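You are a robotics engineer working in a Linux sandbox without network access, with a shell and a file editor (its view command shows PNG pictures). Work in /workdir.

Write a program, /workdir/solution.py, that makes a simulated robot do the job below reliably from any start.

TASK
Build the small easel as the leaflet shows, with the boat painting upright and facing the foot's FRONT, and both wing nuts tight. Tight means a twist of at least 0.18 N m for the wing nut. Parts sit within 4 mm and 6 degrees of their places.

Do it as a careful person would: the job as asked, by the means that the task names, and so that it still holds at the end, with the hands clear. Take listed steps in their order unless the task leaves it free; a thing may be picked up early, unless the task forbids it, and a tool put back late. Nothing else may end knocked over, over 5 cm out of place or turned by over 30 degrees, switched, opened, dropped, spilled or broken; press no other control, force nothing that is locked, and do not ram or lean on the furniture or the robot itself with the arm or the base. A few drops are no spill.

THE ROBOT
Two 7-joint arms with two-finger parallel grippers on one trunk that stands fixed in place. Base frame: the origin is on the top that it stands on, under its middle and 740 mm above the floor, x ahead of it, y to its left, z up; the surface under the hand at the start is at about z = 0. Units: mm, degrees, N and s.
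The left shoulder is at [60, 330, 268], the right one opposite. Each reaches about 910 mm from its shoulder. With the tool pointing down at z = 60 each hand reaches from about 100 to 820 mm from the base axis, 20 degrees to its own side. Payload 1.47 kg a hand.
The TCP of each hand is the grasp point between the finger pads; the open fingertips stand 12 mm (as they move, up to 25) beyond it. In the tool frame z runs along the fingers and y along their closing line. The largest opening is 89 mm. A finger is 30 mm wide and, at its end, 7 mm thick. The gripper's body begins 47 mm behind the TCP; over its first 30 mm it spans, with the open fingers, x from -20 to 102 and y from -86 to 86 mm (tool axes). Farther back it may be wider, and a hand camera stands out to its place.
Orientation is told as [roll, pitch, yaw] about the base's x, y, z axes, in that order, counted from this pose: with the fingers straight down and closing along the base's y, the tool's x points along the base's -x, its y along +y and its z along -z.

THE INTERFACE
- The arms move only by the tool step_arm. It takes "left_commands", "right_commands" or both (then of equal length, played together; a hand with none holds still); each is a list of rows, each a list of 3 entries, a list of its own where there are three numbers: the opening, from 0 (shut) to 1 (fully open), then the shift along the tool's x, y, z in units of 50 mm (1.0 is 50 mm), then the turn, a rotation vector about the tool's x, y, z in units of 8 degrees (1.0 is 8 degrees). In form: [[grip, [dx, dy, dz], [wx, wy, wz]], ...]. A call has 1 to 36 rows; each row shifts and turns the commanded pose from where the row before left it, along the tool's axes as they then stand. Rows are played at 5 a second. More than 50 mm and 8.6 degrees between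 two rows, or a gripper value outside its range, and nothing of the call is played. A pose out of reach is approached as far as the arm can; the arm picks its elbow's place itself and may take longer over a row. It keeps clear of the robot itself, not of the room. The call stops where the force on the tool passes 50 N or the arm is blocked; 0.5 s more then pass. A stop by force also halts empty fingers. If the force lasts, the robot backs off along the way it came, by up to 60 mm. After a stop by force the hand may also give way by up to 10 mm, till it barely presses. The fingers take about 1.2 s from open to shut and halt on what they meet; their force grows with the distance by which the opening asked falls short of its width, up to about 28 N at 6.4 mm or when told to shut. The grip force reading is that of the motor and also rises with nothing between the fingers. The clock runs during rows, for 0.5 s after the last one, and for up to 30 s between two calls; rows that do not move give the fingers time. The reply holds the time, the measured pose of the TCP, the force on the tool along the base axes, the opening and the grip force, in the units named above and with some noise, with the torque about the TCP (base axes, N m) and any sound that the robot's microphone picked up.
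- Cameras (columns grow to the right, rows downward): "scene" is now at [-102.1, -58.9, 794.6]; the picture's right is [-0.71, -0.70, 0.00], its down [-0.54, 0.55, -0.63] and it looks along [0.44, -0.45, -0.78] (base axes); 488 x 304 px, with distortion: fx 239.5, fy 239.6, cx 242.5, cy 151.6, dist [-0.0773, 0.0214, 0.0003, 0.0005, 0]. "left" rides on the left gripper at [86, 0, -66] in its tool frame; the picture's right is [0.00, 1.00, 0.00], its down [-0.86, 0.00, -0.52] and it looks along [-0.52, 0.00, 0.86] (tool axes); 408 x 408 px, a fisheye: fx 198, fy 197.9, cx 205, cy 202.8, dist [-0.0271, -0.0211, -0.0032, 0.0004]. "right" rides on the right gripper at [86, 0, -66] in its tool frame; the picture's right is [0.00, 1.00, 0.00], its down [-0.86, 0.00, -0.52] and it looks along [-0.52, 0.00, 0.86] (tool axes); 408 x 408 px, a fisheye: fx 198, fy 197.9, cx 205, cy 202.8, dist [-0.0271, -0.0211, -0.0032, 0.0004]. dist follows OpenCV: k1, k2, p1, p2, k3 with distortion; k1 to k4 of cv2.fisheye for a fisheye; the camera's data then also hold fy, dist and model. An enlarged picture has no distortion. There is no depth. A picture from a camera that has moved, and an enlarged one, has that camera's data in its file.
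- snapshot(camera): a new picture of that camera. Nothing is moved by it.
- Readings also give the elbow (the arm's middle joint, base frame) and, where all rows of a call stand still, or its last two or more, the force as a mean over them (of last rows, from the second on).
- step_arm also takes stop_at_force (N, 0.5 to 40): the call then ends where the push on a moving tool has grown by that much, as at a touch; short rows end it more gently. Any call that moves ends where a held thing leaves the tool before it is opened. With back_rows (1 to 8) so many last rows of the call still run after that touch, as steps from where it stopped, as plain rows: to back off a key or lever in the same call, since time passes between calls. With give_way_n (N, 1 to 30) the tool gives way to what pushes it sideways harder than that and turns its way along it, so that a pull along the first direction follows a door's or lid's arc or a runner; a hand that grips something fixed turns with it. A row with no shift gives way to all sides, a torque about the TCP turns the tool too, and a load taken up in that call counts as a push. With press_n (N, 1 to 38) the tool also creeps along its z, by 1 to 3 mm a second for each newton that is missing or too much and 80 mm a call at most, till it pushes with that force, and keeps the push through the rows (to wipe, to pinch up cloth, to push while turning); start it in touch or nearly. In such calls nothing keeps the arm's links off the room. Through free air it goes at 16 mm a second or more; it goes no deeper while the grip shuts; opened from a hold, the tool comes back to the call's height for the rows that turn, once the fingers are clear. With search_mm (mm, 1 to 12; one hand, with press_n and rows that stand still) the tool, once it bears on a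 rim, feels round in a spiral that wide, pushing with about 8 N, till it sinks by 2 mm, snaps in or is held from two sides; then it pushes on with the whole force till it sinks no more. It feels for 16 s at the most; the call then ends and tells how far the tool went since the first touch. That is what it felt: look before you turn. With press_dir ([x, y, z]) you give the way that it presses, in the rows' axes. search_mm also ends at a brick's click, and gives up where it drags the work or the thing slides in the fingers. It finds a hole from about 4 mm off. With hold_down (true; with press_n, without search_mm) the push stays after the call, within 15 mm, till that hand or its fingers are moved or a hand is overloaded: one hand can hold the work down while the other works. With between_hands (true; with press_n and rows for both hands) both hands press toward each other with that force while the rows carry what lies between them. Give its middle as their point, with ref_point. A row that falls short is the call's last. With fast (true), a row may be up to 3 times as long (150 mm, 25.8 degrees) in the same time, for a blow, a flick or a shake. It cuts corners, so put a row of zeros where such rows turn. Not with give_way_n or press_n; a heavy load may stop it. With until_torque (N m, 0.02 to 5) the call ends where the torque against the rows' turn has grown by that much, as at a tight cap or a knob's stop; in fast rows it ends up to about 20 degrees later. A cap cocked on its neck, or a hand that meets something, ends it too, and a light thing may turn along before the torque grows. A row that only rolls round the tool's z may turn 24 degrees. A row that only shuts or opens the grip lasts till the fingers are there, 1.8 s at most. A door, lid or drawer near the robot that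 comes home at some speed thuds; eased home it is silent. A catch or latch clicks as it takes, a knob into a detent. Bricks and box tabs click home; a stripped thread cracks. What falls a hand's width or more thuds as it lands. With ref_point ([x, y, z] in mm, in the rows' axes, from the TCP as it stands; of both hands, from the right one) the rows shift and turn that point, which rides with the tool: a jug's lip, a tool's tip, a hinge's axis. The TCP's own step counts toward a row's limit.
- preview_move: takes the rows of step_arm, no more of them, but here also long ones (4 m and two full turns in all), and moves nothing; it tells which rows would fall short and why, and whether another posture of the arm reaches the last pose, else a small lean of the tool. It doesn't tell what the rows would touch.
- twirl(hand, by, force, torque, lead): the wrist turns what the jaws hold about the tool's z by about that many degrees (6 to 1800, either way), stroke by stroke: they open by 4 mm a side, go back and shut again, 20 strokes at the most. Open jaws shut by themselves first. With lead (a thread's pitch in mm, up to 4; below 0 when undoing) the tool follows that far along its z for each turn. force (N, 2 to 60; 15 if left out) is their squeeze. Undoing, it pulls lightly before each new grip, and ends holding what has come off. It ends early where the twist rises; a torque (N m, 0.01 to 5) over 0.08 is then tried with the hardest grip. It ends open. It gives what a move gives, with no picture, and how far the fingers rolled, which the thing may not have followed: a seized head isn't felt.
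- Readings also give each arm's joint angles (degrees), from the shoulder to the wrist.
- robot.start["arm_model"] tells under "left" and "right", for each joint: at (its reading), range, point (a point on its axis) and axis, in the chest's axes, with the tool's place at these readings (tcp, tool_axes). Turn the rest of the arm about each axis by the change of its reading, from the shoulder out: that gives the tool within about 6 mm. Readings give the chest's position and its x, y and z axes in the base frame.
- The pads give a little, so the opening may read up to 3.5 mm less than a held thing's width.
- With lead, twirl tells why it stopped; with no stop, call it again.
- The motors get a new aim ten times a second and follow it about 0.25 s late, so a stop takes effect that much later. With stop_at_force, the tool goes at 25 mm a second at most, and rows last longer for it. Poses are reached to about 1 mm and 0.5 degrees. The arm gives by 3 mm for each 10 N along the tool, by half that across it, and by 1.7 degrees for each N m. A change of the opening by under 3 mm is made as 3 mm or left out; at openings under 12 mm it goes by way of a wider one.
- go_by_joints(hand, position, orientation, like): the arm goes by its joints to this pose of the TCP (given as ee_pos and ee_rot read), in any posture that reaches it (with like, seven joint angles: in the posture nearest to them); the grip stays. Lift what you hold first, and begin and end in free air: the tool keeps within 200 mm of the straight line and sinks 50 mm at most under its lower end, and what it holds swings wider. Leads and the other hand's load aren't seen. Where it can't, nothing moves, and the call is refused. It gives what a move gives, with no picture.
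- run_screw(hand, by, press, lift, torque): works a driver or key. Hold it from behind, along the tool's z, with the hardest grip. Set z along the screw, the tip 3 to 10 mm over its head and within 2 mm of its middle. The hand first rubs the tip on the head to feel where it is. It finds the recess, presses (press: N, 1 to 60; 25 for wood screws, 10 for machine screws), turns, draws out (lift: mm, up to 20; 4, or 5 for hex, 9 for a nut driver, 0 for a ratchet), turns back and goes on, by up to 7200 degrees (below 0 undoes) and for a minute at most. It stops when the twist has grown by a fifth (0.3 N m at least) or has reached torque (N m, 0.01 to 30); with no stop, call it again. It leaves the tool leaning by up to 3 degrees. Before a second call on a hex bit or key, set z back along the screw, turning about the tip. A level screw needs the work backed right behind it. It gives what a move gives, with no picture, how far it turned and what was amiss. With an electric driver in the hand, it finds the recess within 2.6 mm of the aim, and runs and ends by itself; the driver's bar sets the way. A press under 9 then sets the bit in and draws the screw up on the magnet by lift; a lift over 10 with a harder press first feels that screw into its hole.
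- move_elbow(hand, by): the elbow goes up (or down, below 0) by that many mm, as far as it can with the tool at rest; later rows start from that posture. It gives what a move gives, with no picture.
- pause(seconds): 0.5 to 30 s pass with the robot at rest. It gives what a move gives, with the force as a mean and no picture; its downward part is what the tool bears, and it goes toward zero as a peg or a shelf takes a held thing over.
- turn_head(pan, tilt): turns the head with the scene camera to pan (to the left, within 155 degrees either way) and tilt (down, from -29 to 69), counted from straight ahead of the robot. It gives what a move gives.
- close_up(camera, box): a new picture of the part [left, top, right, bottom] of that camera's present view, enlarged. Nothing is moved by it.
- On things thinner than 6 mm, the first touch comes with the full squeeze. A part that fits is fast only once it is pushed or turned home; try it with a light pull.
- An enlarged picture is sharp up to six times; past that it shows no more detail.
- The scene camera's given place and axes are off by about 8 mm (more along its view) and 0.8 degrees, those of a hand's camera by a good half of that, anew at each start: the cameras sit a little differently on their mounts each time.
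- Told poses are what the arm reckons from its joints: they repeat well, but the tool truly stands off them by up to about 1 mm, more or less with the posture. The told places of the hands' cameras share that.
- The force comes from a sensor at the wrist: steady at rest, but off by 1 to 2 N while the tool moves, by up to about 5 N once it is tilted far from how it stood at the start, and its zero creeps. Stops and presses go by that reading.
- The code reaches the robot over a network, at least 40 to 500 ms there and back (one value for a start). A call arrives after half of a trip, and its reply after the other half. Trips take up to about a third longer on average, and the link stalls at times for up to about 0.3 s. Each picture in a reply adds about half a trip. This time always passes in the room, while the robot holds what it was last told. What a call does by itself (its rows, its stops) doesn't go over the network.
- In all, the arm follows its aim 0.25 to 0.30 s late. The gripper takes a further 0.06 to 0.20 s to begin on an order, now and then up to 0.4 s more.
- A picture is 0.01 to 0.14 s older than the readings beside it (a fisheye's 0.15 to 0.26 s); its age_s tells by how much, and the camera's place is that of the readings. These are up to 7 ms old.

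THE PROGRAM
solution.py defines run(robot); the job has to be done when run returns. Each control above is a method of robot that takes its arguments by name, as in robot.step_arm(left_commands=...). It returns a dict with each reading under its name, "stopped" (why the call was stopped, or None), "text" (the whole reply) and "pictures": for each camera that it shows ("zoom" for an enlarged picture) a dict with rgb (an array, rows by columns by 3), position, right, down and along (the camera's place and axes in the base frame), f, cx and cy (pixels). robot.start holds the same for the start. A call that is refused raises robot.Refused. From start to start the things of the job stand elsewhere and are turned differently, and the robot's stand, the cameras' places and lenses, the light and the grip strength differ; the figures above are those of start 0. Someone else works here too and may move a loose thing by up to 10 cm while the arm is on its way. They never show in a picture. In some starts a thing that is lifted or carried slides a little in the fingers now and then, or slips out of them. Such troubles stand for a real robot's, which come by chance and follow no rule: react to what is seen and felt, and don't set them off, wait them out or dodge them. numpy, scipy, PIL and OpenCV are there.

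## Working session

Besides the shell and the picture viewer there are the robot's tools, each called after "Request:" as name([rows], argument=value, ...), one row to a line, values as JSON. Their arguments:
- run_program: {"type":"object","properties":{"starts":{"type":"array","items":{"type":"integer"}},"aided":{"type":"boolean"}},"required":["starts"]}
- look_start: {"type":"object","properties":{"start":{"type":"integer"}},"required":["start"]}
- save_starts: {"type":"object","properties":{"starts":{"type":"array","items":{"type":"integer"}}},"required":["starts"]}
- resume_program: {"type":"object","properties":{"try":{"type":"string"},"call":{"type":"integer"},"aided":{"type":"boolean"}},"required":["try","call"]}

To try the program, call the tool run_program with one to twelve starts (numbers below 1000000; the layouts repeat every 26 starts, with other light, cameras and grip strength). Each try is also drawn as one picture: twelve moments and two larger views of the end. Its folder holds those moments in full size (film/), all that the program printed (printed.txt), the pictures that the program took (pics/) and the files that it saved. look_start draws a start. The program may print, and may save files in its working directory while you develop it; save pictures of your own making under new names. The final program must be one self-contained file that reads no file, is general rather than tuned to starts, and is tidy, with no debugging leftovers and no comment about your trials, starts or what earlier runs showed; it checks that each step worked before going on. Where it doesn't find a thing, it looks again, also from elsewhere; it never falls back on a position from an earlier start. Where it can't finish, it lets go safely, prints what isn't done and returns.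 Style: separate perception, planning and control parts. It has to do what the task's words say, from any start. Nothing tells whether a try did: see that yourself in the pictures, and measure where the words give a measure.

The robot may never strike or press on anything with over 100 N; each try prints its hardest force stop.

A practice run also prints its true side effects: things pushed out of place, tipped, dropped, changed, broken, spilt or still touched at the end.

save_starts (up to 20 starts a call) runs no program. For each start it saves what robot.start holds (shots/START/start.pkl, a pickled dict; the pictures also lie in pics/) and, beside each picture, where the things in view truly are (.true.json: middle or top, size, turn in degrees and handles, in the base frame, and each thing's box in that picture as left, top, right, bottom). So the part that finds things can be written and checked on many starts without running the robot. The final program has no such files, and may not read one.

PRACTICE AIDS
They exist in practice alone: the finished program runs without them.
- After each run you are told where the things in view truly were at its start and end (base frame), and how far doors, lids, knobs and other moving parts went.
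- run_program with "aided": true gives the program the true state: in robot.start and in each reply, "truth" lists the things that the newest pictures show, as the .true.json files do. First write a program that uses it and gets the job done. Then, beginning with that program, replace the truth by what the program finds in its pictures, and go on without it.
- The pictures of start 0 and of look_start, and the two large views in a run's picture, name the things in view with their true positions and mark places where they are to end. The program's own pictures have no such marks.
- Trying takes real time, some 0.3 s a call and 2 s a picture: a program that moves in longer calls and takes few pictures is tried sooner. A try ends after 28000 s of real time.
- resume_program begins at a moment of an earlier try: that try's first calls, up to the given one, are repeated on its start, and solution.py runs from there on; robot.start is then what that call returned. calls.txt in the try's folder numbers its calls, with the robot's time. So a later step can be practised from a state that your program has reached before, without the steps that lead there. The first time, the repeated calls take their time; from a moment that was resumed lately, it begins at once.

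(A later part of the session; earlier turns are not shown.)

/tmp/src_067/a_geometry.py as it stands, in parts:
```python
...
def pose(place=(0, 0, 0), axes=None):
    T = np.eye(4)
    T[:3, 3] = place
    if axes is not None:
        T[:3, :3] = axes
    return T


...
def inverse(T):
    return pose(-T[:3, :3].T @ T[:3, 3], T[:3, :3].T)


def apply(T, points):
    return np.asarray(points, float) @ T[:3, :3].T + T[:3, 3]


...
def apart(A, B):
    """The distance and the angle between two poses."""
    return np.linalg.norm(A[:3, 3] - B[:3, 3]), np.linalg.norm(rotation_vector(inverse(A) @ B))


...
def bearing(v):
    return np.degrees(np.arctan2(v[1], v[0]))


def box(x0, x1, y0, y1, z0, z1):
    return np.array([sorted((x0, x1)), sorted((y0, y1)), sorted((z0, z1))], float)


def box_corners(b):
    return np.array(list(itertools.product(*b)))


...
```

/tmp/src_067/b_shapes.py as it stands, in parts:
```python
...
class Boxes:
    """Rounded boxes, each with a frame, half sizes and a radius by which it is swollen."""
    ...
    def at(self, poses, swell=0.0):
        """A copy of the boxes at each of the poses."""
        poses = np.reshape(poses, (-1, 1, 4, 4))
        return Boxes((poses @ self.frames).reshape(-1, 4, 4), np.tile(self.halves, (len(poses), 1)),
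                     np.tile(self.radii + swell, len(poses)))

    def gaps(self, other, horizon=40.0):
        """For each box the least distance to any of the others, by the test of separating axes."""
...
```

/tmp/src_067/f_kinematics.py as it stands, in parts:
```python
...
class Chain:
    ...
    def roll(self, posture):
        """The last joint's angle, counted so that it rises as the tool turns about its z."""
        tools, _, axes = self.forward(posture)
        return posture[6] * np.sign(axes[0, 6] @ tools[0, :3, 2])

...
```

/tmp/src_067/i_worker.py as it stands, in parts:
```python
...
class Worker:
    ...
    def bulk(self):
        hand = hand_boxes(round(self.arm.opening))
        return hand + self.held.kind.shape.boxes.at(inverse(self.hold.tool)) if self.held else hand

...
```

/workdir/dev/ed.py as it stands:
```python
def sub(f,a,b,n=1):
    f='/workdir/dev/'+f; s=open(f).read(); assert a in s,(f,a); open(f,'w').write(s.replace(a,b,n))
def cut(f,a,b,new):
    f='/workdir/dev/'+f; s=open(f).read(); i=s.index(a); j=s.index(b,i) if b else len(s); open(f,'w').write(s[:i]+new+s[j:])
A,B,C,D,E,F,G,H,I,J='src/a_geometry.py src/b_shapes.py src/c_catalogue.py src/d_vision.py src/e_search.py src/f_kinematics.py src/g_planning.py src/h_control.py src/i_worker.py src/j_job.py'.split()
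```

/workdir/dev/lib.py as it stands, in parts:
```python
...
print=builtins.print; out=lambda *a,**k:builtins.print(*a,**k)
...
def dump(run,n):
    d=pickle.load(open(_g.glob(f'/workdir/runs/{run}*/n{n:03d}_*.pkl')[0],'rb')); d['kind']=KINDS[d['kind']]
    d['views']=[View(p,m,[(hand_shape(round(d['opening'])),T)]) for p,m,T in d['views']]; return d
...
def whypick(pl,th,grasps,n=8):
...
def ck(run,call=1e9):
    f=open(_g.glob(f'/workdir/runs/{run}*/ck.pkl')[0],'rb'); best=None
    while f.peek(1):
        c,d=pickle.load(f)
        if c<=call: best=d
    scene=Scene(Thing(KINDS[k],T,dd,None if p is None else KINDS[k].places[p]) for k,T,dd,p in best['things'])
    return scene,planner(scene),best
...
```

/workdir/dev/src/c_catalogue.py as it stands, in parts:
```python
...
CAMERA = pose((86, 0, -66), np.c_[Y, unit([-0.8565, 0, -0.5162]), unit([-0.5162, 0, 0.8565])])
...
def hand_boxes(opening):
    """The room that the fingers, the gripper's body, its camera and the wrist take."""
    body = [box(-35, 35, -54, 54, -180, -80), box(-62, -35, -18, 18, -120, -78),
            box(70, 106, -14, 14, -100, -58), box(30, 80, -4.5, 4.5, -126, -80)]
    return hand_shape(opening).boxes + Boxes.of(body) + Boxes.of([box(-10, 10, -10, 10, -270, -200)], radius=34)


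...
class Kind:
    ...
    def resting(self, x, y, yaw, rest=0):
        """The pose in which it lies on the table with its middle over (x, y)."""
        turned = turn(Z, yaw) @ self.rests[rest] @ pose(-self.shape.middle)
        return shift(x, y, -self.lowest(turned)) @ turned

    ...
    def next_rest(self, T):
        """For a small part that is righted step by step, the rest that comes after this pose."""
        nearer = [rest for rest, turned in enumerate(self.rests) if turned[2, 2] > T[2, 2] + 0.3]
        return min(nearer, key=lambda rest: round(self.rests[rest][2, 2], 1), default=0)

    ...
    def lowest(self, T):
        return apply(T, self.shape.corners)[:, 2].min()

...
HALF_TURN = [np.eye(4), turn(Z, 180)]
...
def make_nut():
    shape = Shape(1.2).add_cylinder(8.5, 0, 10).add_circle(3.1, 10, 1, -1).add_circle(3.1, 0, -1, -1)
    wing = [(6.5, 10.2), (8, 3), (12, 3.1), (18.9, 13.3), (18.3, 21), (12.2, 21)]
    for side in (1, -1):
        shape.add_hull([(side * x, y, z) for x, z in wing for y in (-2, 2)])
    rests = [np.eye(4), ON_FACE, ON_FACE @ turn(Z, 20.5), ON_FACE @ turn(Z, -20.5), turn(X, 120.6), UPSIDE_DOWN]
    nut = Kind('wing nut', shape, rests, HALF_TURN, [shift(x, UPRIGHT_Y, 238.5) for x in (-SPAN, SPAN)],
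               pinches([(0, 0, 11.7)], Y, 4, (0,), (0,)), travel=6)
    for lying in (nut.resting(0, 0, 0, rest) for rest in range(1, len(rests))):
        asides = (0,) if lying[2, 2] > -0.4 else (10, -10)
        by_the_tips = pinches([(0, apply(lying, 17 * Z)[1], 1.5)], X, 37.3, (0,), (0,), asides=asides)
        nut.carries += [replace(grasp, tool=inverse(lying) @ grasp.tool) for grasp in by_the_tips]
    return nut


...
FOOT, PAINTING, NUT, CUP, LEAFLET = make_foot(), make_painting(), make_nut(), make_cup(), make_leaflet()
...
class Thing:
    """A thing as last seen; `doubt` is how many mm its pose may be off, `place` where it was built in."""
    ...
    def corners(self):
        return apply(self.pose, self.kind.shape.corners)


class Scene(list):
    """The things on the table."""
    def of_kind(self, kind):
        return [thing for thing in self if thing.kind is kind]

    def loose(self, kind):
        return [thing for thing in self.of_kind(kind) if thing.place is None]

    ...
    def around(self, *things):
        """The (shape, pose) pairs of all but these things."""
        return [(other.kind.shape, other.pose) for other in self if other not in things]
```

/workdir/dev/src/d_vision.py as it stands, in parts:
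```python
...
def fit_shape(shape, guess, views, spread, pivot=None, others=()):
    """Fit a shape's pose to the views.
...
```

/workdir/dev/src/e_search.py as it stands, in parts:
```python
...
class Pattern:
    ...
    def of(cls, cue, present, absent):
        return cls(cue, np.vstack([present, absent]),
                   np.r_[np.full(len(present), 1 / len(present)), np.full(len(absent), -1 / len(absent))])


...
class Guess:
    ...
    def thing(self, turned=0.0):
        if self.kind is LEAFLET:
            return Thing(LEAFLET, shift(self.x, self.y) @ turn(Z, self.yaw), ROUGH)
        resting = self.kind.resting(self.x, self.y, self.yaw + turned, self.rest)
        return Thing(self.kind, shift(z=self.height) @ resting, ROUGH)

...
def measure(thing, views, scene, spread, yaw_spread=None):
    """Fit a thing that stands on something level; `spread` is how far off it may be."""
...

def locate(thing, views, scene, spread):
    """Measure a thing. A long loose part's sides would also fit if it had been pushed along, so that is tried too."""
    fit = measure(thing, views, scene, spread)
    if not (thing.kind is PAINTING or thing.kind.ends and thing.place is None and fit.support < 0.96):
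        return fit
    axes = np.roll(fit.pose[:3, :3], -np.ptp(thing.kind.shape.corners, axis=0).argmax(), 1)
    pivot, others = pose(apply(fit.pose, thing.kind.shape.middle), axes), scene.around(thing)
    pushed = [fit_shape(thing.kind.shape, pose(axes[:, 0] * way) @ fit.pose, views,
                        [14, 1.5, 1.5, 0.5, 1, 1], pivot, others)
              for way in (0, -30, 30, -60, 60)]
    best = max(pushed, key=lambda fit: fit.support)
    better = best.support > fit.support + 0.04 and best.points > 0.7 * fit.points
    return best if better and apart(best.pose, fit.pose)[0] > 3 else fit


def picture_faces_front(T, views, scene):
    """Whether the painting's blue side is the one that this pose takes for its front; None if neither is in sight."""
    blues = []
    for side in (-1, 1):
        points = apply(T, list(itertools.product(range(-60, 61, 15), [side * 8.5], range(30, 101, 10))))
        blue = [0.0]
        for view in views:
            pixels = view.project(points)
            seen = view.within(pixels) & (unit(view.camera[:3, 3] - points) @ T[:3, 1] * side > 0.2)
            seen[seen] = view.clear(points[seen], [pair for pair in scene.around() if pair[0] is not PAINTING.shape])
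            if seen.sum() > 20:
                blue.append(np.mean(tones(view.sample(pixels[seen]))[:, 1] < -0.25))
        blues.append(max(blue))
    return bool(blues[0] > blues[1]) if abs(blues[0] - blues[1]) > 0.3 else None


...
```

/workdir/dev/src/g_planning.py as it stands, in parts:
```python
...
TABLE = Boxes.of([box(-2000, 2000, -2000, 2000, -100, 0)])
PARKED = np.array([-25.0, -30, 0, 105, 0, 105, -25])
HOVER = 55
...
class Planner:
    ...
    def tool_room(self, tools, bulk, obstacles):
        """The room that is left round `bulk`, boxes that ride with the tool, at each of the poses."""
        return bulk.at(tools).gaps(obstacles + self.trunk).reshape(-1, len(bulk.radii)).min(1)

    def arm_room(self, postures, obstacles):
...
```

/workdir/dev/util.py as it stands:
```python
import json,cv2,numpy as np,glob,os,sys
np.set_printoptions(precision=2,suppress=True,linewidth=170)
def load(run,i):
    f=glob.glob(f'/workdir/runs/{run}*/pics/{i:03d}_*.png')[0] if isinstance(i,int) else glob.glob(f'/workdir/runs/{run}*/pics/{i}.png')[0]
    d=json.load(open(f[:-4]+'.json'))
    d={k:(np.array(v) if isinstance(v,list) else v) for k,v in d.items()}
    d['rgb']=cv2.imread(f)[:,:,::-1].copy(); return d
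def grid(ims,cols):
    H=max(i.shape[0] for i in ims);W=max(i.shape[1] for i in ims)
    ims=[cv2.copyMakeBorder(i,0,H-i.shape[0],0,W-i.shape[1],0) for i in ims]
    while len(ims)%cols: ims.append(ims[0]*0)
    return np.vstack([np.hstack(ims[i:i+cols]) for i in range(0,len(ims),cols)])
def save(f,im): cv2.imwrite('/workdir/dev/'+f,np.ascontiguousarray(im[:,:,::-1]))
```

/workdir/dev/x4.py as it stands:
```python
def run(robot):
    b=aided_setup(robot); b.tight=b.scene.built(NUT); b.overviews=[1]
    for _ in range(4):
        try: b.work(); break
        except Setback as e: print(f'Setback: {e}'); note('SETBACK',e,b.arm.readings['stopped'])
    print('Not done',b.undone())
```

View /workdir/dev/m.png

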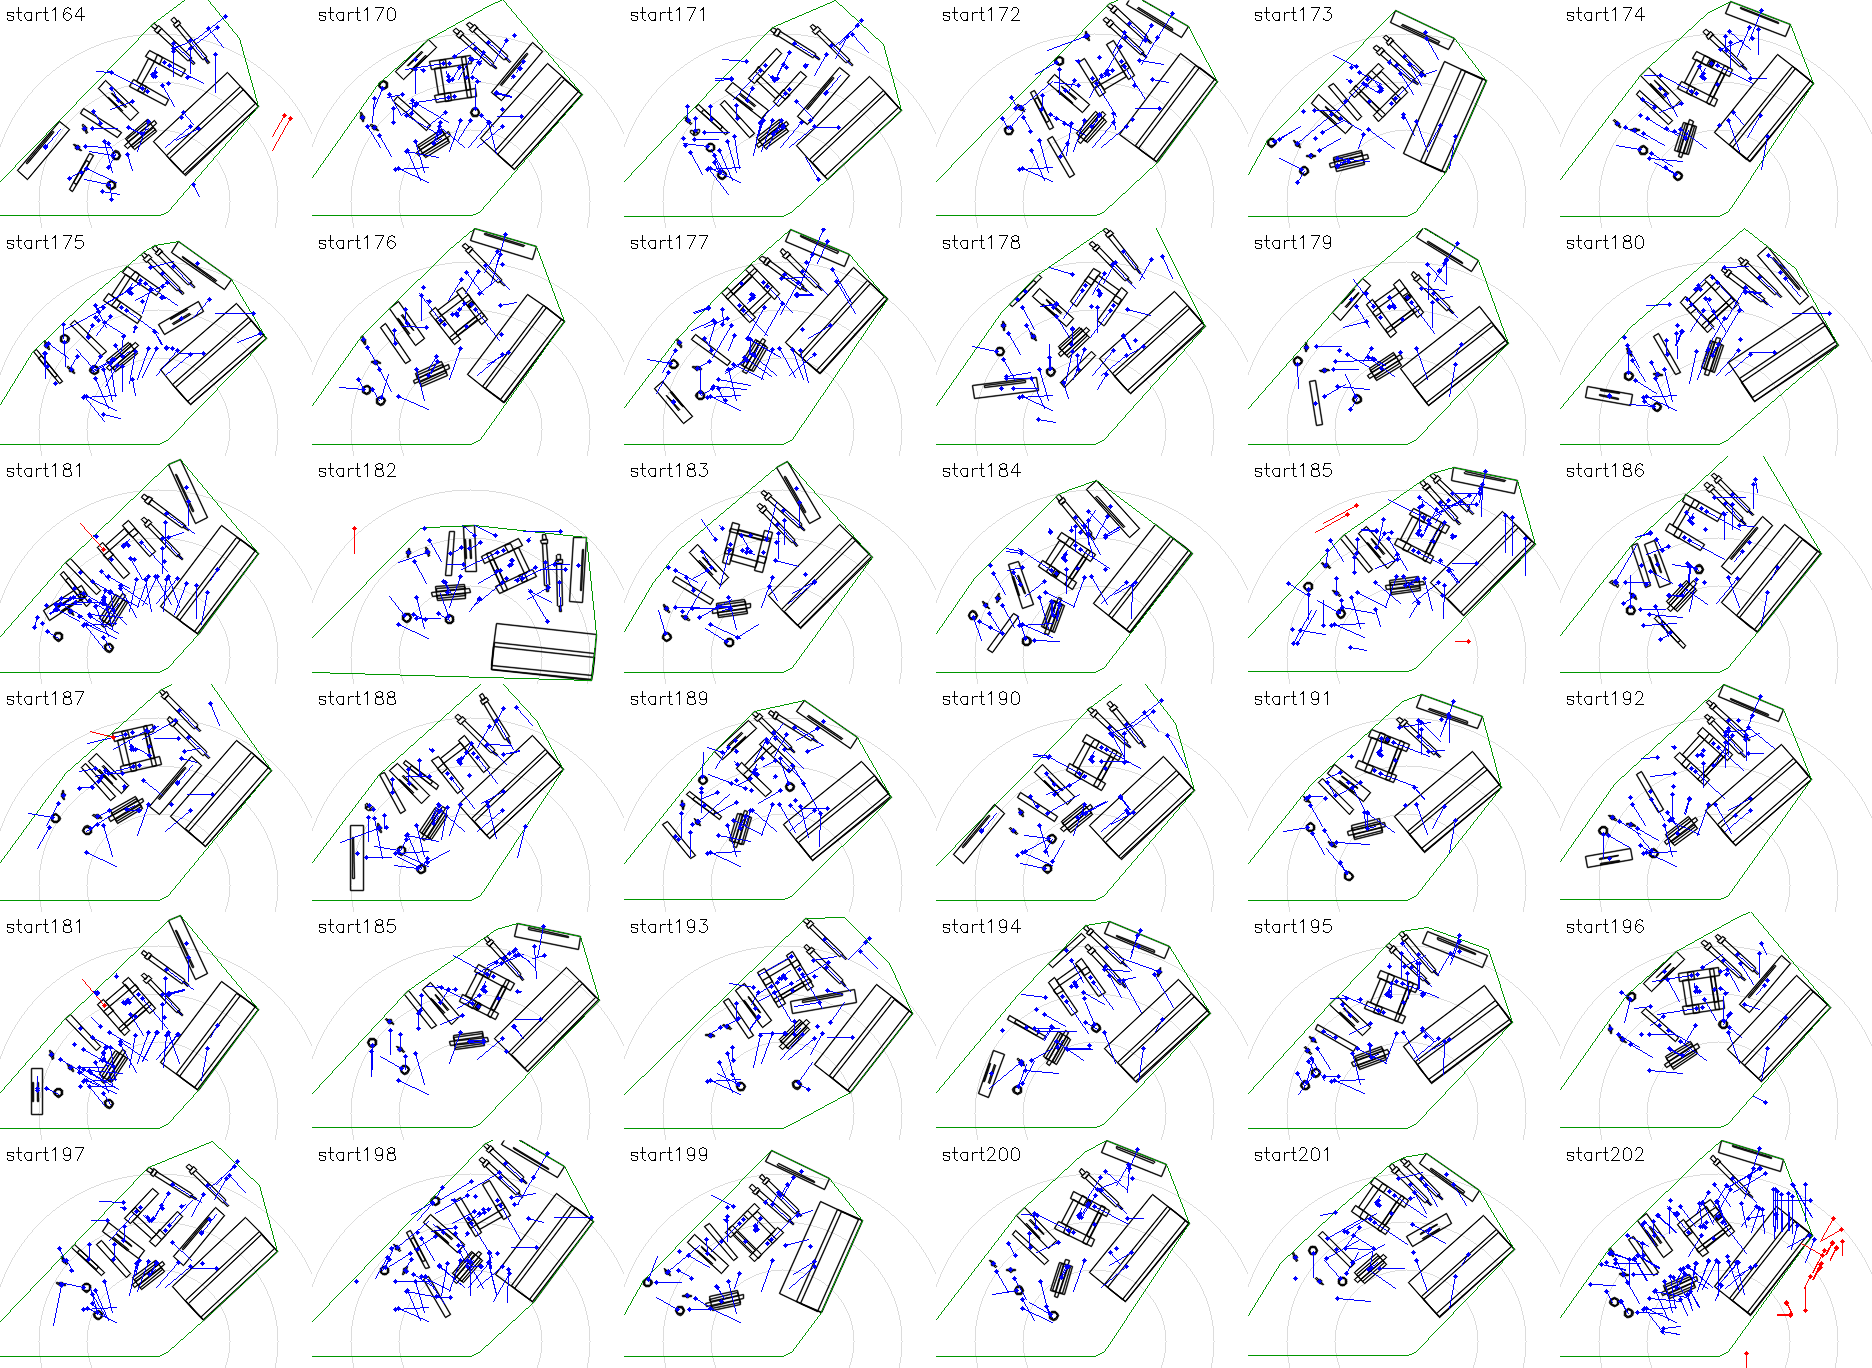

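```bash
cd /workdir/dev; cat > t1.py <<'EOF'
from lib import *
import glob,json
scene,pl,d=ck('067_start202',985); L=scene.of_kind(LEAFLET)[0].pose
print(apply(inverse(L),np.array([(278,-730,351),(226,-682,290),(332,-740,293),(489,-847,324),(60,-330,268)])).round())
print(LEAFLET.shape.corners.min(0),LEAFLET.shape.corners.max(0))
hb=hand_boxes(89); pts=np.vstack([apply(F,box_corners(np.c_[-h-r*.6,h+r*.6])) for F,h,r in zip(hb.frames,hb.halves,hb.radii)])
for r in sorted(glob.glob('/workdir/runs/06[457]_start*')):
    run=r.split('/')[-1]
    scene,pl,d=ck(run,200); L=scene.of_kind(LEAFLET)[0].pose; P=[]
    for f in sorted(glob.glob(r+'/pics/*_right.json')):
        j=json.load(open(f)); T=pose(j['position'],np.c_[j['right'],j['down'],j['along']])@inverse(CAMERA)
        P.append((round(apply(inverse(L)@T,pts)[:,1].max()),int(os.path.basename(f).split('_')[0])))
    print(run,round(bearing(L[:3,0])),sorted(P)[::-1][:(30 if '202' in run else 4)])
EOF
python t1.py
```

```text
[[ -38.  240.  351.]
 [  32.  235.  290.]
 [ -87.  215.  293.]
 [-276.  203.  324.]
 [ 380.   60.  268.]]
[-210.   -96.5  -53. ] [210.    97.   266.14]
064_start164 133 [(328, 122), (296, 108), (262, 115), (75, 30)]
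064_start170 138 [(84, 806), (26, 32), (22, 14), (-21, 952)]
064_start171 133 [(130, 98), (25, 31), (-16, 13), (-45, 0)]
064_start172 143 [(29, 30), (2, 912), (-3, 325), (-14, 12)]
064_start173 156 [(173, 15), (85, 31), (72, 19), (-11, 818)]
064_start174 141 [(220, 15), (122, 18), (102, 30), (47, 788)]
064_start175 131 [(143, 972), (33, 95), (30, 29), (26, 12)]
064_start176 143 [(62, 30), (52, 12), (21, 216), (-9, 0)]
064_start177 138 [(171, 880), (149, 943), (131, 357), (119, 346)]
064_start178 132 [(71, 30), (66, 89), (52, 12), (45, 79)]
064_start179 128 [(201, 15), (98, 18), (73, 31), (5, 22)]
064_start180 124 [(41, 30), (32, 24), (30, 100), (19, 12)]
065_start181 143 [(151, 15), (126, 822), (89, 32), (56, 19)]
065_start182 84 [(52, 25), (45, 21), (3, 118), (-7, 75)]
065_start183 135 [(87, 14), (80, 32), (38, 26), (35, 0)]
065_start184 142 [(141, 247), (63, 30), (41, 251), (38, 12)]
065_start185 135 [(260, 1089), (244, 994), (149, 1099), (128, 210)]
065_start186 141 [(159, 15), (84, 31), (62, 18), (-21, 598)]
065_start187 139 [(33, 12), (30, 30), (-41, 24), (-46, 0)]
065_start188 133 [(302, 848), (204, 851), (134, 12), (96, 24)]
065_start189 129 [(152, 182), (102, 370), (68, 385), (50, 185)]
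065_start190 133 [(96, 63), (71, 30), (65, 0), (49, 12)]
065_start191 130 [(241, 15), (138, 18), (104, 30), (41, 22)]
065_start192 131 [(136, 222), (115, 12), (92, 0), (89, 24)]
067_start181 143 [(152, 15), (89, 33), (57, 19), (-5, 692)]
067_start185 135 [(62, 0), (59, 739), (57, 835), (34, 32)]
067_start193 142 [(39, 93), (19, 31), (-13, 807), (-54, 845)]
067_start194 133 [(173, 15), (73, 33), (71, 19), (68, 68)]
067_start195 127 [(184, 224), (81, 31), (79, 227), (56, 13)]
067_start196 137 [(256, 103), (167, 15), (79, 31), (67, 18)]
067_start197 133 [(35, 32), (8, 0), (-19, 13), (-47, 891)]
067_start198 143 [(126, 102), (87, 726), (41, 643), (39, 1057)]
067_start199 156 [(62, 14), (47, 31), (27, 0), (-2, 796)]
067_start200 141 [(89, 12), (64, 30), (51, 804), (5, 0)]
067_start201 132 [(176, 15), (75, 32), (74, 18), (-21, 70)]
067_start202 142 [(329, 1608), (315, 1533), (308, 1475), (305, 598), (304, 1830), (304, 1102), (303, 1471), (301, 2040), (298, 1311), (297, 1429), (295, 1869), (295, 1139), (294, 1048), (294, 637), (290, 632), (289, 1135), (288, 1864), (287, 1720), (273, 920), (272, 1307), (270, 2035), (269, 1873), (269, 1143), (268, 641), (253, 1481), (245, 929), (214, 1316), (212, 1320), (163, 2051), (162, 939)]
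```

```bash
cd /workdir/dev; cat > /tmp/e1.py <<'EOF'
import sys; sys.path.insert(0,'/workdir/dev')
from ed import *
sub(G,"""PARKED = np.array(""","""# The room behind the leaflet, in its frame. The table ends there, and furniture may stand close by.
BACKSTAGE = Boxes.of([box(-800, 800, 220, 1200, 0, 1200)])
PARKED = np.array(""")
sub(G,"""        return bulk.at(tools).gaps(obstacles + self.trunk).reshape(-1, len(bulk.radii)).min(1)
""","""        backstage = BACKSTAGE.at([leaflet.pose for leaflet in self.scene.of_kind(LEAFLET)])
        return bulk.at(tools).gaps(obstacles + self.trunk + backstage).reshape(-1, len(bulk.radii)).min(1)
""")
EOF
python /tmp/e1.py; python - <<'EOF'
import os; os.chdir('/workdir/dev')
from lib import *
print(BACKSTAGE.at([]))
EOF
python build.py x4.py @ 067_start202 495; cat /workdir/runs/067_start202/calls.txt | sed -n 490,500p; grep -n "^\[49\|^\[50" /workdir/runs/067_start202/log.txt | cut -c1-150; grep -n "SETBACK" /workdir/runs/067_start181/log.txt | cut -c1-150 | head -4;  grep -n "SETBACK" /workdir/runs/067_start198/log.txt | cut -c1-150 | head -8; cat build.py
```

```text
Boxes(frames=array([], shape=(0, 4, 4), dtype=float64), halves=array([], shape=(0, 3), dtype=float64), radii=array([], dtype=float64))
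checkpoint 495
2931 lines
490 852.5 s pause
491 852.8 s close_up
492 854.8 s step_arm
493 856.2 s pause
494 858.0 s step_arm
495 859.8 s go_by_joints
496 861.2 s pause
497 862.7 s step_arm
498 864.9 s step_arm
499 866.6 s go_by_joints
500 868.3 s go_by_joints
114:[491] sight#51 wing nut sup 1.00 n 151 [ 0.21  0.12 -0.08 -0.01 -0.    0.22]
115:[493] closed 4.1 [0.8 1.7 0.8] [-0.3  -0.18  0.07 -0.1   0.01 -0.03]
117:[495] SETBACK the arm was stopped on its way: stopped (right hand): the held thing left the tool; the commanded pose is now the measured one stopp
101:[440] SETBACK the wing nut is not where it was None [252.1  36.1  92. ] 36.0
160:[630] SETBACK the arm was stopped on its way: stopped (right hand): the held thing left the tool; the commanded pose is now the measured one stopp
185:[680] SETBACK the arm has no way to fit the wing nut None [ 558.1 -374.4  336.8] 88.8
195:[711] SETBACK the arm has no way to fit the wing nut None [ 556.2 -373.5  337.1] 88.8
8:[136] SETBACK the wing nut is not between the fingers stopped in row 4 (right hand): the held thing left the tool; the commanded pose is now the mea
94:[441] SETBACK the arm was stopped on its way: stopped (right hand): the held thing left the tool; the commanded pose is now the measured one stoppe
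142:[588] SETBACK the arm was stopped on its way: stopped (right hand): the held thing left the tool; the commanded pose is now the measured one stopp
166:[667] SETBACK the wing nut is not between the fingers None [303.5 147.5  26.6] 14.7
271:[989] SETBACK the arm was stopped on its way: stopped (right hand): the held thing left the tool; the commanded pose is now the measured one stopp
import sys,glob,re
# build.py [extra files...]: dev build;  build.py final: without DEV lines
final=sys.argv[1:]==['final']
s=''.join(open(f).read() for f in sorted(glob.glob('/workdir/dev/src/*.py')))
if final: s=''.join(l for l in s.splitlines(True) if not l.rstrip().endswith('# DEV'))
else:
    s+=open('/workdir/dev/aid.py').read()
    if '@' in sys.argv:
        import pickle,base64
        i=sys.argv.index('@'); run,call=sys.argv[i+1],int(sys.argv[i+2]); del sys.argv[i:]
        f=open(glob.glob(f'/workdir/runs/{run}*/ck.pkl')[0],'rb'); best=None
        while f.peek(1):
            c,d=pickle.load(f)
            if c<=call: best=(c,d)
        print('checkpoint',best[0]); s+='RESUME=%r\n'%base64.b64encode(pickle.dumps((call,best[1]))).decode()
    for f in sys.argv[1:]: s+='\n'+open('/workdir/dev/'+f).read()
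open('/workdir/solution.py','w').write(s); compile(s,'s','exec'); print(len(s.splitlines()),'lines')
```

Request:
resume_program(try="067_start202", call=495)

```text
start 202: the program ran to its end; ended at 1481 s after 299 calls; force stops 0; side effects: none; picture: runs/069_start202/film.png
truly, at the start (base frame, mm): easel foot middle [532.0, -280.0, 22.0], turned 127.0 degrees; notched back rail middle [651.0, -132.0, 13.0], turned 120.0 degrees; easel upright middle [714.0, -315.0, 7.0], turned 126.0 degrees; dipper cup middle [225.0, 104.0, 16.0], turned -47.0 degrees; easel upright middle [745.0, -386.0, 7.0], turned 135.0 degrees; dipper cup middle [180.0, 45.0, 16.0], turned -55.0 degrees; easel ledge middle [835.0, -466.0, 11.0], turned 73.0 degrees; small boat painting middle [291.0, -167.0, 68.0], turned 114.0 degrees; canvas clamp middle [503.0, -65.0, 11.0], turned -145.0 degrees; head rail middle [418.0, -18.0, 6.0], turned -146.0 degrees; wing nut middle [432.0, 116.0, 11.0], turned -159.0 degrees; wing nut middle [341.0, 65.0, 11.0], turned -96.0 degrees; leaflet middle [395.0, -522.0, 133.0], turned 143.0 degrees; canvas holder middle [291.0, -167.0, 15.0], turned 114.0 degrees
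truly, at the end (base frame, mm): easel foot middle [534.0, -279.0, 22.0], turned 127.0 degrees; notched back rail middle [490.0, -312.0, 17.0], turned 127.0 degrees; easel upright middle [580.0, -332.0, 125.0], turned -54.0 degrees; dipper cup middle [225.0, 104.0, 16.0], turned -47.0 degrees; easel upright middle [496.0, -220.0, 125.0], turned 127.0 degrees; dipper cup middle [180.0, 45.0, 16.0], turned -55.0 degrees; easel ledge middle [548.0, -268.0, 55.0], turned 127.0 degrees; small boat painting middle [551.0, -266.0, 116.0], turned 127.0 degrees; canvas clamp middle [545.0, -271.0, 179.0], turned 126.0 degrees; head rail middle [537.0, -277.0, 227.0], turned 127.0 degrees; wing nut middle [579.0, -332.0, 243.0], turned -126.0 degrees; wing nut middle [398.0, -4.0, 8.0], turned 180.0 degrees; leaflet middle [395.0, -522.0, 133.0], turned 143.0 degrees
[693] Setback: the arm has no way to fit the wing nut
[728] Setback: the arm has no way to fit the wing nut
[763] Setback: the arm has no way to fit the wing nut
[794] Setback: the arm has no way to fit the wing nut
[794] Not done ['the wing nut is not fitted', 'the dipper cup is not fitted', 'the dipper cup is not fitted']
```

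```bash
cd /workdir/dev; grep -v "^    \|stroke\|tighten\|^final" /workdir/runs/069_start202/log.txt | cut -c1-170 | head -60
```

```text
[526] fallen wing nut 0.65 3 (array([437.,  37.,  11.]), array([-0., -0., -1.]))
[544] move wing nut False 5.97 [ 44.  23.   0. 112.   0.  45.   2.]
[550] sight#1 wing nut sup 0.93 n 356 [ 0.11 -0.09 -0.04 -0.01  0.01  0.55]
[556] sight#2 wing nut sup 0.98 n 181 [-0.14 -0.15 -0.02 -0.02  0.02  0.1 ]
[558] closed 37.7 [0.5 1.3 0.8] [ 0.1  -0.5  -0.44  0.1  -0.16  0.3 ]
[563] hold#3 wing nut sup 0.98 n 174 [ 0.36 -0.73  0.03  0.03 -0.09 -0.02]
[567] put [-0.52 -1.29 -0.98 -0.09 -0.02 -0.03] [-0.1  2.1  0.3]
[572] sight#4 wing nut sup 0.62 n 219 [-2.59 -1.74  0.   -0.   -0.    2.09]
[572] plan wing nut 0.0 0.56 26 [ 50.  30.   0. 100.  -0.  50.  29.] [ -0.   8.   0.  95.  -0.  77. -88.]
[579] sight#5 wing nut sup 0.94 n 283 [-0.05  0.29 -0.02 -0.01  0.   -0.06]
[585] sight#6 wing nut sup 1.00 n 150 [ 0.   -0.03 -0.02 -0.    0.01 -0.09]
[587] closed 4.1 [0.5 1.5 0.8] [ 0.43  0.24 -0.57  0.11 -0.09  0.04]
[598] socket#7 upright sup 1.00 n 82 [-0.53 -0.29  0.07  0.06  0.11  0.  ]
[600] hold#8 wing nut sup 0.98 n 63 [ 0.31 -0.78  0.31  0.    0.02  0.19]
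[604] down [ 0.18 -0.76 -0.05 -0.2  -0.02 -0.32] [0.4 1.3 5.6] [-0.22  0.11  0.01]
[607] hold#9 wing nut sup 0.96 n 64 [ 0.06 -0.22  0.1   0.01  0.08  0.31]
[693] sight#10 wing nut sup 0.89 n 269 [-0.48 -0.32 -0.09  0.    0.   -9.  ]
[693] confirm True 0.58
Setback: the arm has no way to fit the wing nut
[693] SETBACK the arm has no way to fit the wing nut None
Setback: the arm has no way to fit the wing nut
[728] SETBACK the arm has no way to fit the wing nut None
doubtful dipper cup 0.62
Setback: the arm has no way to fit the wing nut
[763] SETBACK the arm has no way to fit the wing nut None
Setback: the arm has no way to fit the wing nut
[794] SETBACK the arm has no way to fit the wing nut None
Not done ['the wing nut is not fitted', 'the dipper cup is not fitted', 'the dipper cup is not fitted']
```

```bash
cd /workdir/dev; cat > t1.py <<'EOF'
from lib import *
for call in (693,728,763):
    scene,pl,d=ck('069_start202',call); pl.ground=d['table']
    nut=scene.loose(NUT)[0]; print(nut.pose[:3].round(2),nut.doubt,NUT.lowest(nut.pose),NUT.next_rest(nut.pose))
whypick(pl,nut,NUT.grasps+NUT.carries,14)
EOF
python t1.py; ls /workdir/runs/069_start202/n004*
```

```text
[[  1.     0.02  -0.03 397.74]
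 [  0.04  -0.51   0.86 -10.77]
 [  0.    -0.86  -0.51  12.41]] 1.0 0.00273454694155717 1
[[  1.     0.02  -0.03 397.74]
 [  0.04  -0.51   0.86 -10.77]
 [  0.    -0.86  -0.51  12.41]] 1.0 0.00273454694155717 1
[[  1.     0.02  -0.03 397.74]
 [  0.04  -0.51   0.86 -10.77]
 [  0.    -0.86  -0.51  12.41]] 1.0 0.00273454694155717 1
  pick 0.0 [  0. -10.  -5.] lean 59 None [(-2.4, 'table', 4), (16.1, 'ledge', 9)] [  24.   25.    0.  138.  101.   54. -160.] True [36.]
  pick 0.0 [ 0. 10. -5.] lean -59 None [(-55.6, 'table', 11), (-2.7, 'ledge', 9)] [ 23.  28.   0. 137. 101.  55.  18.] True [27.]
  pick 1.0 [ 0. 10. -5.] lean 59 None [(-19.6, 'table', 4), (-2.7, 'ledge', 9)] [  23.   28.    0.  137.  101.   55. -162.] True [27.]
  pick 1.0 [  0. -10.  -5.] lean -59 None [(-38.3, 'table', 11), (16.1, 'ledge', 9)] [ 24.  25.   0. 138. 101.  54.  20.] True [36.]
/workdir/runs/069_start202/n004_sight.jpg
/workdir/runs/069_start202/n004_sight.pkl
```

View /workdir/runs/069_start202/n004_sight.jpg

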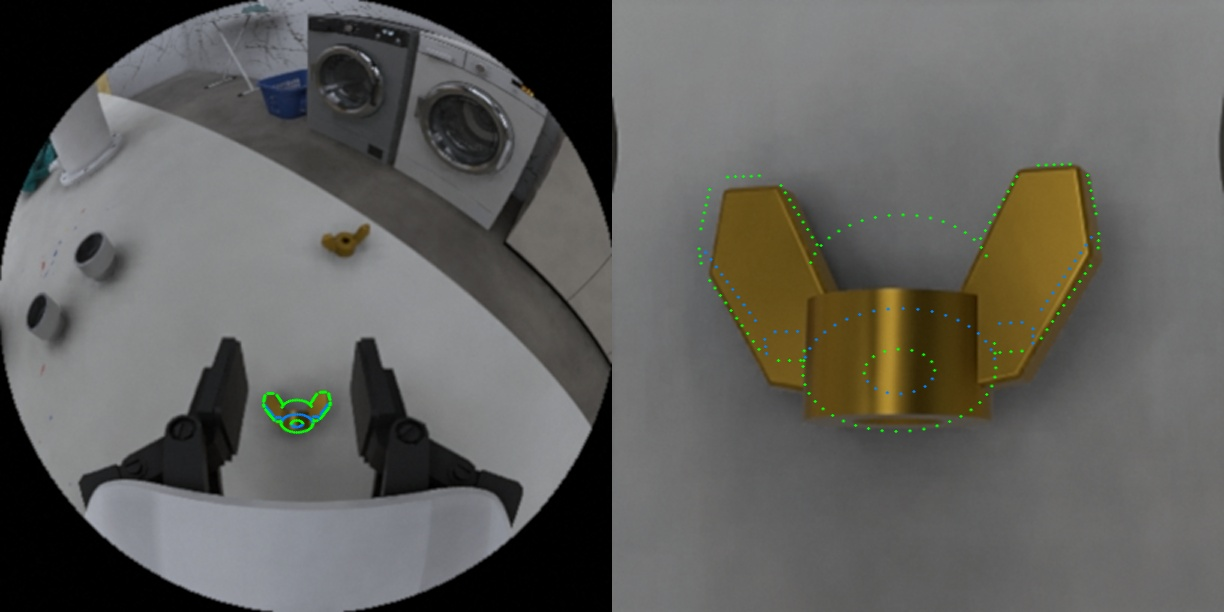

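```bash
cd /workdir/runs; grep -h "sight#[0-9]* wing nut" 05[89]*/log.txt 06[457]*/log.txt | awk '{print $6}' | sort | uniq -c | awk '{printf "%s:%s ",$2,$1}'; echo; grep "sight#[0-9]* wing nut sup 0\.[567]" -A1 05[89]*/log.txt 06[457]*/log.txt | cut -c1-140 | grep -v "^--"| head -40; grep -h "doubtful" 05[89]*/log.txt 06[457]*/log.txt | awk '{print $2,$3}' | cut -c1-8 | sort | uniq -c
```

```text
0.00:3 0.29:1 0.31:2 0.33:1 0.34:1 0.37:2 0.40:3 0.41:1 0.42:2 0.45:2 0.46:4 0.47:5 0.48:2 0.49:1 0.50:2 0.51:1 0.52:3 0.53:1 0.54:2 0.55:2 0.57:1 0.58:1 0.60:2 0.62:1 0.66:2 0.68:2 0.71:1 0.78:1 0.79:3 0.82:3 0.83:2 0.84:2 0.85:1 0.86:4 0.87:2 0.88:2 0.89:7 0.90:7 0.91:6 0.92:14 0.93:22 0.94:24 0.95:41 0.96:25 0.97:18 0.98:26 0.99:24 1.00:108 
058_start149/log.txt:[668] sight#61 wing nut sup 0.54 n 199 [ 0.7   0.33  0.02  0.    0.   -2.98]
058_start149/log.txt-[668] confirm True 0.77 2.98
058_start153/log.txt:[768] sight#61 wing nut sup 0.58 n 190 [  0.54   0.6   -0.07  -0.     0.   -14.37]
058_start153/log.txt-[768] confirm True 0.81 14.37
059_start151/log.txt:[595] sight#61 wing nut sup 0.60 n 178 [  0.66   0.44  -0.05  -0.     0.   -12.9 ]
059_start151/log.txt-[595] confirm True 0.79 12.9
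059_start162/log.txt:[166] sight#8 wing nut sup 0.78 n 254 [ 0.34 -0.2  -0.01  0.    0.    0.45]
059_start162/log.txt-[166] move wing nut False 3.43 [ 52.  23.   0. 112.  -0.  45.  80.]
059_start162/log.txt:[197] sight#12 wing nut sup 0.79 n 261 [-0.08 -0.3  -0.02  0.    0.   -0.64]
059_start162/log.txt-[197] plan back rail 0.0 1.27 30 [ 24.  18.   0. 120.   0.  42. -29.] [  1.  11.   0. 129.  -0.  39.  52.]
059_start162/log.txt:[624] sight#66 wing nut sup 0.52 n 190 [ 0.26 -0.49 -0.   -0.    0.   -7.07]
059_start162/log.txt-[624] confirm True 0.55 7.07
059_start169/log.txt:[718] sight#63 wing nut sup 0.51 n 174 [ 1.24 -1.13 -0.06 -0.   -0.    0.25]
059_start169/log.txt-[718] confirm True 1.68 0.25
064_start164/log.txt:[599] sight#58 wing nut sup 0.50 n 184 [-0.51  0.13 -0.03 -0.    0.    0.59]
064_start164/log.txt-[599] confirm True 0.53 0.59
064_start170/log.txt:[609] sight#57 wing nut sup 0.50 n 186 [ 1.25  0.23 -0.05  0.    0.   -0.34]
064_start170/log.txt-[609] confirm True 1.27 0.34
064_start171/log.txt:[169] sight#8 wing nut sup 0.71 n 263 [ 0.06  0.49 -0.02 -0.01  0.   -2.16]
064_start171/log.txt-[175] sight#9 wing nut sup 0.00 n 0 [0. 0. 0. 0. 0. 0.]
064_start173/log.txt:[684] sight#65 wing nut sup 0.66 n 202 [  0.04   0.54  -0.02  -0.01  -0.   -11.65]
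064_start173/log.txt-[684] confirm True 0.54 11.65
064_start174/log.txt:[531] sight#54 wing nut sup 0.53 n 204 [-0.31  0.27  0.02  0.    0.    8.41]
064_start174/log.txt-[531] confirm True 0.41 8.41
064_start175/log.txt:[775] sight#67 wing nut sup 0.52 n 197 [ 0.49  0.76 -0.   -0.    0.   -3.86]
064_start175/log.txt-[775] confirm True 0.9 3.86
064_start177/log.txt:[797] sight#69 wing nut sup 0.66 n 205 [  0.12   0.32  -0.03  -0.    -0.   -15.92]
064_start177/log.txt-[797] confirm True 0.34 15.92
064_start179/log.txt:[556] sight#58 wing nut sup 0.60 n 202 [  0.12   0.01  -0.03   0.     0.   -10.34]
064_start179/log.txt-[556] confirm True 0.12 10.34
065_start188/log.txt:[185] sight#7 wing nut sup 0.79 n 264 [ 0.32 -0.15 -0.06 -0.   -0.    0.1 ]
065_start188/log.txt-[185] move wing nut False 4.09 [ 52.  23.   0. 112.  -0.  45.  80.]
065_start188/log.txt:[616] sight#62 wing nut sup 0.68 n 229 [  0.56  -0.24  -0.06   0.     0.   -18.29]
065_start188/log.txt-[616] confirm True 0.61
065_start189/log.txt:[872] sight#80 wing nut sup 0.68 n 217 [  1.72   0.7   -0.02  -0.01   0.   -15.99]
065_start189/log.txt-[872] confirm True 1.86
065_start192/log.txt:[741] sight#65 wing nut sup 0.55 n 212 [0.66 0.42 0.02 0.   0.   9.12]
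065_start192/log.txt-[741] confirm True 0.78
067_start194/log.txt:[169] sight#8 wing nut sup 0.79 n 265 [-0.35  0.12 -0.04 -0.   -0.   -0.23]
067_start194/log.txt-[169] move wing nut False 4.94 [ 81.  24. -35. 116.  20.  45. 157.]
      6 back rai
      8 dipper c
      1 foot 0.1
      1 foot 0.9
      1 head rai
      1 holder 0
      9 ledge 0.
      2 painting
      9 upright 
     20 wing nut
```

```bash
cd /workdir/dev; cat > /tmp/e1.py <<'EOF'
import sys; sys.path.insert(0,'/workdir/dev')
from ed import *
sub(C,"""        nut.carries += [replace(grasp, tool=inverse(lying) @ grasp.tool) for grasp in by_the_tips]
""","""        nut.carries += [replace(grasp, tool=twin @ inverse(lying) @ grasp.tool)
                        for grasp in by_the_tips for twin in HALF_TURN]
""")
cut(E,"def locate(","def picture_faces_front(",'''def locate(thing, views, scene, spread):
    """Measure a thing, and try the poses too that would fit nearly as well.

    A loose wing nut may have rolled into another rest, and a long part may have been pushed along.
    """
    kind, fit = thing.kind, measure(thing, views, scene, spread)
    middle = apply(fit.pose, kind.shape.middle)
    if kind is NUT and thing.place is None and fit.support < 0.85:
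        pivot, spreads = pose(middle), [3, 3, 0.5, 0.15, 0.15, 12]
        guesses = [NUT.resting(*middle[:2], bearing(side * fit.pose[:3, 0]), rest)
                   for rest in range(len(NUT.rests)) for side in (1, -1)]
    elif kind is PAINTING or kind.ends and thing.place is None and fit.support < 0.96:
        axes = np.roll(fit.pose[:3, :3], -np.ptp(kind.shape.corners, axis=0).argmax(), 1)
        pivot, spreads = pose(middle, axes), [14, 1.5, 1.5, 0.5, 1, 1]
        guesses = [pose(axes[:, 0] * way) @ fit.pose for way in (0, -30, 30, -60, 60)]
    else:
        return fit
    best = max((fit_shape(kind.shape, guess, views, spreads, pivot, scene.around(thing)) for guess in guesses),
               key=lambda fit: fit.support)
    better = best.support > fit.support + 0.04 and best.points > 0.7 * fit.points
    return best if better and apart(best.pose, fit.pose)[0] > 3 else fit


''')
EOF
python /tmp/e1.py; cat > t1.py <<'EOF'
from lib import *
import glob,re
for run,n in (('069_start202',4),('059_start162',8),('059_start162',12),('064_start171',8),('065_start188',7),('067_start194',8)):
    try: d=dump(run,n)
    except Exception as e: print(run,'no dump'); continue
    th=Thing(NUT,d['guess'],4.0); t0=time.time(); f=locate(th,d['views'],Scene([th]),8)
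    print(run,n,round(f.support,2),f.points,d['guess'][2,:3].round(2),f.pose[2,:3].round(2),np.round(apart(f.pose,d['fit']),1),round(time.time()-t0,1))
EOF
python t1.py
```

```text
069_start202 4 0.86 324 [ 0.   -0.86 -0.51] [-0.35  0.94  0.  ] [  5.4 160.8] 0.8
059_start162 8 0.88 274 [0. 0. 1.] [-0. -0.  1.] [0. 0.] 0.1
059_start162 12 0.88 279 [0. 0. 1.] [-0. -0.  1.] [0. 0.] 0.1
064_start171 8 0.71 262 [ 0.35  0.94 -0.  ] [ 0.35  0.94 -0.  ] [1.5 5.9] 0.8
065_start188 7 0.79 264 [0. 0. 1.] [ 0. -0.  1.] [0. 0.] 0.7
067_start194 8 0.79 265 [0. 0. 1.] [ 0. -0.  1.] [0. 0.] 0.7
```

```bash
cd /workdir/dev; python build.py x4.py @ 067_start202 495
```

```text
checkpoint 495
2940 lines
```

Request:
resume_program(try="067_start202", call=495)

```text
start 202: the program ran to its end; ended at 1818 s after 475 calls; force stops 0; side effects: none; picture: runs/070_start202/film.png
truly, at the start (base frame, mm): easel foot middle [532.0, -280.0, 22.0], turned 127.0 degrees; notched back rail middle [651.0, -132.0, 13.0], turned 120.0 degrees; easel upright middle [714.0, -315.0, 7.0], turned 126.0 degrees; dipper cup middle [225.0, 104.0, 16.0], turned -47.0 degrees; easel upright middle [745.0, -386.0, 7.0], turned 135.0 degrees; dipper cup middle [180.0, 45.0, 16.0], turned -55.0 degrees; easel ledge middle [835.0, -466.0, 11.0], turned 73.0 degrees; small boat painting middle [291.0, -167.0, 68.0], turned 114.0 degrees; canvas clamp middle [503.0, -65.0, 11.0], turned -145.0 degrees; head rail middle [418.0, -18.0, 6.0], turned -146.0 degrees; wing nut middle [432.0, 116.0, 11.0], turned -159.0 degrees; wing nut middle [341.0, 65.0, 11.0], turned -96.0 degrees; leaflet middle [395.0, -522.0, 133.0], turned 143.0 degrees; canvas holder middle [291.0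, -167.0, 15.0], turned 114.0 degrees
truly, at the end (base frame, mm): easel foot middle [534.0, -279.0, 22.0], turned 127.0 degrees; notched back rail middle [490.0, -312.0, 17.0], turned 127.0 degrees; easel upright middle [579.0, -332.0, 125.0], turned -54.0 degrees; dipper cup middle [482.0, -175.0, 58.0], turned -37.0 degrees; easel upright middle [496.0, -220.0, 125.0], turned 125.0 degrees; dipper cup middle [618.0, -357.0, 58.0], turned -90.0 degrees; easel ledge middle [548.0, -268.0, 55.0], turned 127.0 degrees; small boat painting middle [550.0, -266.0, 116.0], turned 126.0 degrees; canvas clamp middle [545.0, -271.0, 179.0], turned 127.0 degrees; head rail middle [537.0, -277.0, 227.0], turned 127.0 degrees; wing nut middle [496.0, -220.0, 243.0], turned -108.0 degrees; wing nut middle [579.0, -332.0, 243.0], turned 57.0 degrees; leaflet middle [395.0, -522.0, 133.0], turned 143.0 degrees
[588] Setback: the wing nut is not between the fingers
[970] Not done []
```

```bash
cd /workdir/dev; grep -v "^    \|stroke\|tighten\|^final" /workdir/runs/070_start202/log.txt | cut -c1-150 | head -30; python build.py x4.py @ 067_start181 630
```

```text
[527] fallen wing nut 0.65 3 (array([437.,  38.,  11.]), array([-0.,  0., -1.]))
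[544] move wing nut False 3.11 [ 44.  23.   0. 112.   0.  45.   2.]
[550] sight#1 wing nut sup 0.89 n 346 [-0.03 -0.35 -0.03 -0.01  0.01  0.61]
[556] sight#2 wing nut sup 0.96 n 185 [-0.12 -0.06 -0.06 -0.02  0.01 -0.1 ]
[558] closed 37.7 [0.4 1.4 0.9] [-0.34  0.56 -0.16  0.    0.03  0.19]
[563] hold#3 wing nut sup 0.98 n 174 [-0.16  0.7   0.13 -0.04 -0.13 -0.  ]
resync 1.34 0.3
[569] put [-0.48  1.65 -1.6  -0.07  0.24  0.17] [2.1 1.2 1.3]
[574] sight#4 wing nut sup 0.89 n 344 [ -4.28   2.7    1.31 -21.62 -29.15  -5.53]
[574] move wing nut False 2.59 [ 44.  13.   0. 128.  -0.  40. 114.]
[580] sight#5 wing nut sup 0.98 n 335 [-0.13 -0.01 -0.04  0.    0.   -0.94]
[586] sight#6 wing nut sup 1.00 n 199 [-0.34  0.07 -0.29 -0.   -0.   -0.31]
[588] closed 16.1 [-0.7  1.9  8.9] [-1.9  -2.19 -5.41  0.2  -0.41 -0.61]
Setback: the wing nut is not between the fingers
[588] SETBACK the wing nut is not between the fingers None
[624] fallen wing nut 0.52 3 (array([392.,  23.,  11.]), array([-0., -0.,  1.]))
[640] plan wing nut 0.0 0.34 26 [ 47.  14.   0. 124.   0.  42. -36.] [ -0.   8.   0.  95.  -0.  77. -88.]
[647] sight#7 wing nut sup 0.96 n 286 [ 0.    0.02 -0.03  0.   -0.   -0.21]
[653] sight#8 wing nut sup 1.00 n 151 [ 0.14 -0.28  0.01 -0.01  0.    0.1 ]
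[655] closed 4.1 [1.1 1.2 0.4] [ 0.18 -0.36 -0.55  0.1  -0.09 -0.08]
[665] socket#9 upright sup 1.00 n 86 [-0.56 -0.13  0.11  0.07  0.09  0.07]
[667] hold#10 wing nut sup 0.94 n 62 [ 0.06 -0.85  0.13 -0.01  0.08  0.13]
[671] down [ 0.33 -0.59  0.12 -0.41 -0.18 -0.06] [0.6 1.3 5.9] [-0.22  0.16  0.01]
[674] hold#11 wing nut sup 0.96 n 63 [-0.16 -0.15 -0.1   0.01  0.04  0.33]
[758] sight#12 wing nut sup 0.90 n 276 [-0.28  0.5  -0.1   0.    0.   -7.28]
[758] confirm True 0.58
[758] plan wing nut 0.0 0.62 26 [ 50.  30.   0. 100.  -0.  50.  29.] [ 14.  -6.   0. 111.  -0.  75. -93.]
[766] sight#13 wing nut sup 0.92 n 280 [-0.01 -0.02 -0.02 -0.    0.   -0.03]
[772] sight#14 wing nut sup 1.00 n 150 [ 0.05  0.09 -0.04 -0.01  0.   -0.12]
[774] closed 4.1 [0.8 1.7 1.2] [-0.15  0.14 -0.39  0.01  0.01 -0.06]
checkpoint 630
2940 lines
```

Request:
resume_program(try="067_start181", call=630)

```text
start 181: the program ran to its end; ended at 1871 s after 468 calls; force stops 0; side effects: ez cup0 on the floor; picture: runs/071_start181/film.png
truly, at the start (base frame, mm): easel foot middle [511.0, -196.0, 22.0], turned 130.0 degrees; notched back rail middle [348.0, 20.0, 13.0], turned -141.0 degrees; easel upright middle [556.0, -348.0, 7.0], turned 134.0 degrees; dipper cup middle [148.0, 90.0, 16.0], turned -78.0 degrees; easel upright middle [664.0, -362.0, 7.0], turned 143.0 degrees; dipper cup middle [101.0, -121.0, 16.0], turned -40.0 degrees; easel ledge middle [755.0, -455.0, 11.0], turned -155.0 degrees; small boat painting middle [257.0, -143.0, 68.0], turned 147.0 degrees; canvas clamp middle [421.0, -89.0, 11.0], turned -135.0 degrees; head rail middle [401.0, -17.0, 6.0], turned -136.0 degrees; wing nut middle [306.0, 116.0, 11.0], turned -161.0 degrees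; wing nut middle [253.0, 38.0, 11.0], turned -140.0 degrees; leaflet middle [382.0, -549.0, 133.0], turned 143.0 degrees; canvas holder middle [257.0, -143.0, 15.0], turned 147.0 degrees
truly, at the end (base frame, mm): easel foot middle [509.0, -197.0, 22.0], turned 129.0 degrees; notched back rail middle [467.0, -232.0, 17.0], turned 129.0 degrees; easel upright middle [557.0, -248.0, 125.0], turned -51.0 degrees; dipper cup middle [357.0, 406.0, -511.0], turned 131.0 degrees; easel upright middle [469.0, -140.0, 125.0], turned 127.0 degrees; dipper cup middle [101.0, -121.0, 16.0], turned -40.0 degrees; easel ledge middle [523.0, -186.0, 55.0], turned 129.0 degrees; small boat painting middle [526.0, -184.0, 116.0], turned 129.0 degrees; canvas clamp middle [520.0, -188.0, 179.0], turned 129.0 degrees; head rail middle [513.0, -195.0, 227.0], turned 130.0 degrees; wing nut middle [557.0, -248.0, 243.0], turned -122.0 degrees; wing nut middle [469.0, -140.0, 243.0], turned 80.0 degrees; canvas holder middle [257.0, -143.0, 15.0], turned 147.0 degrees; leaflet middle [382.0, -549.0, 133.0], turned 143.0 degrees
[750] Setback: the wing nut is not between the fingers
[849] Setback: the wing nut is not between the fingers
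[1034] Setback: the dipper cup is not between the fingers
[1098] Setback: the arm was stopped on its way: stopped (right hand): the held thing left the tool; the commanded pose is now the measured one
[1098] Not done ['the dipper cup is not fitted', 'the dipper cup is not fitted']
```

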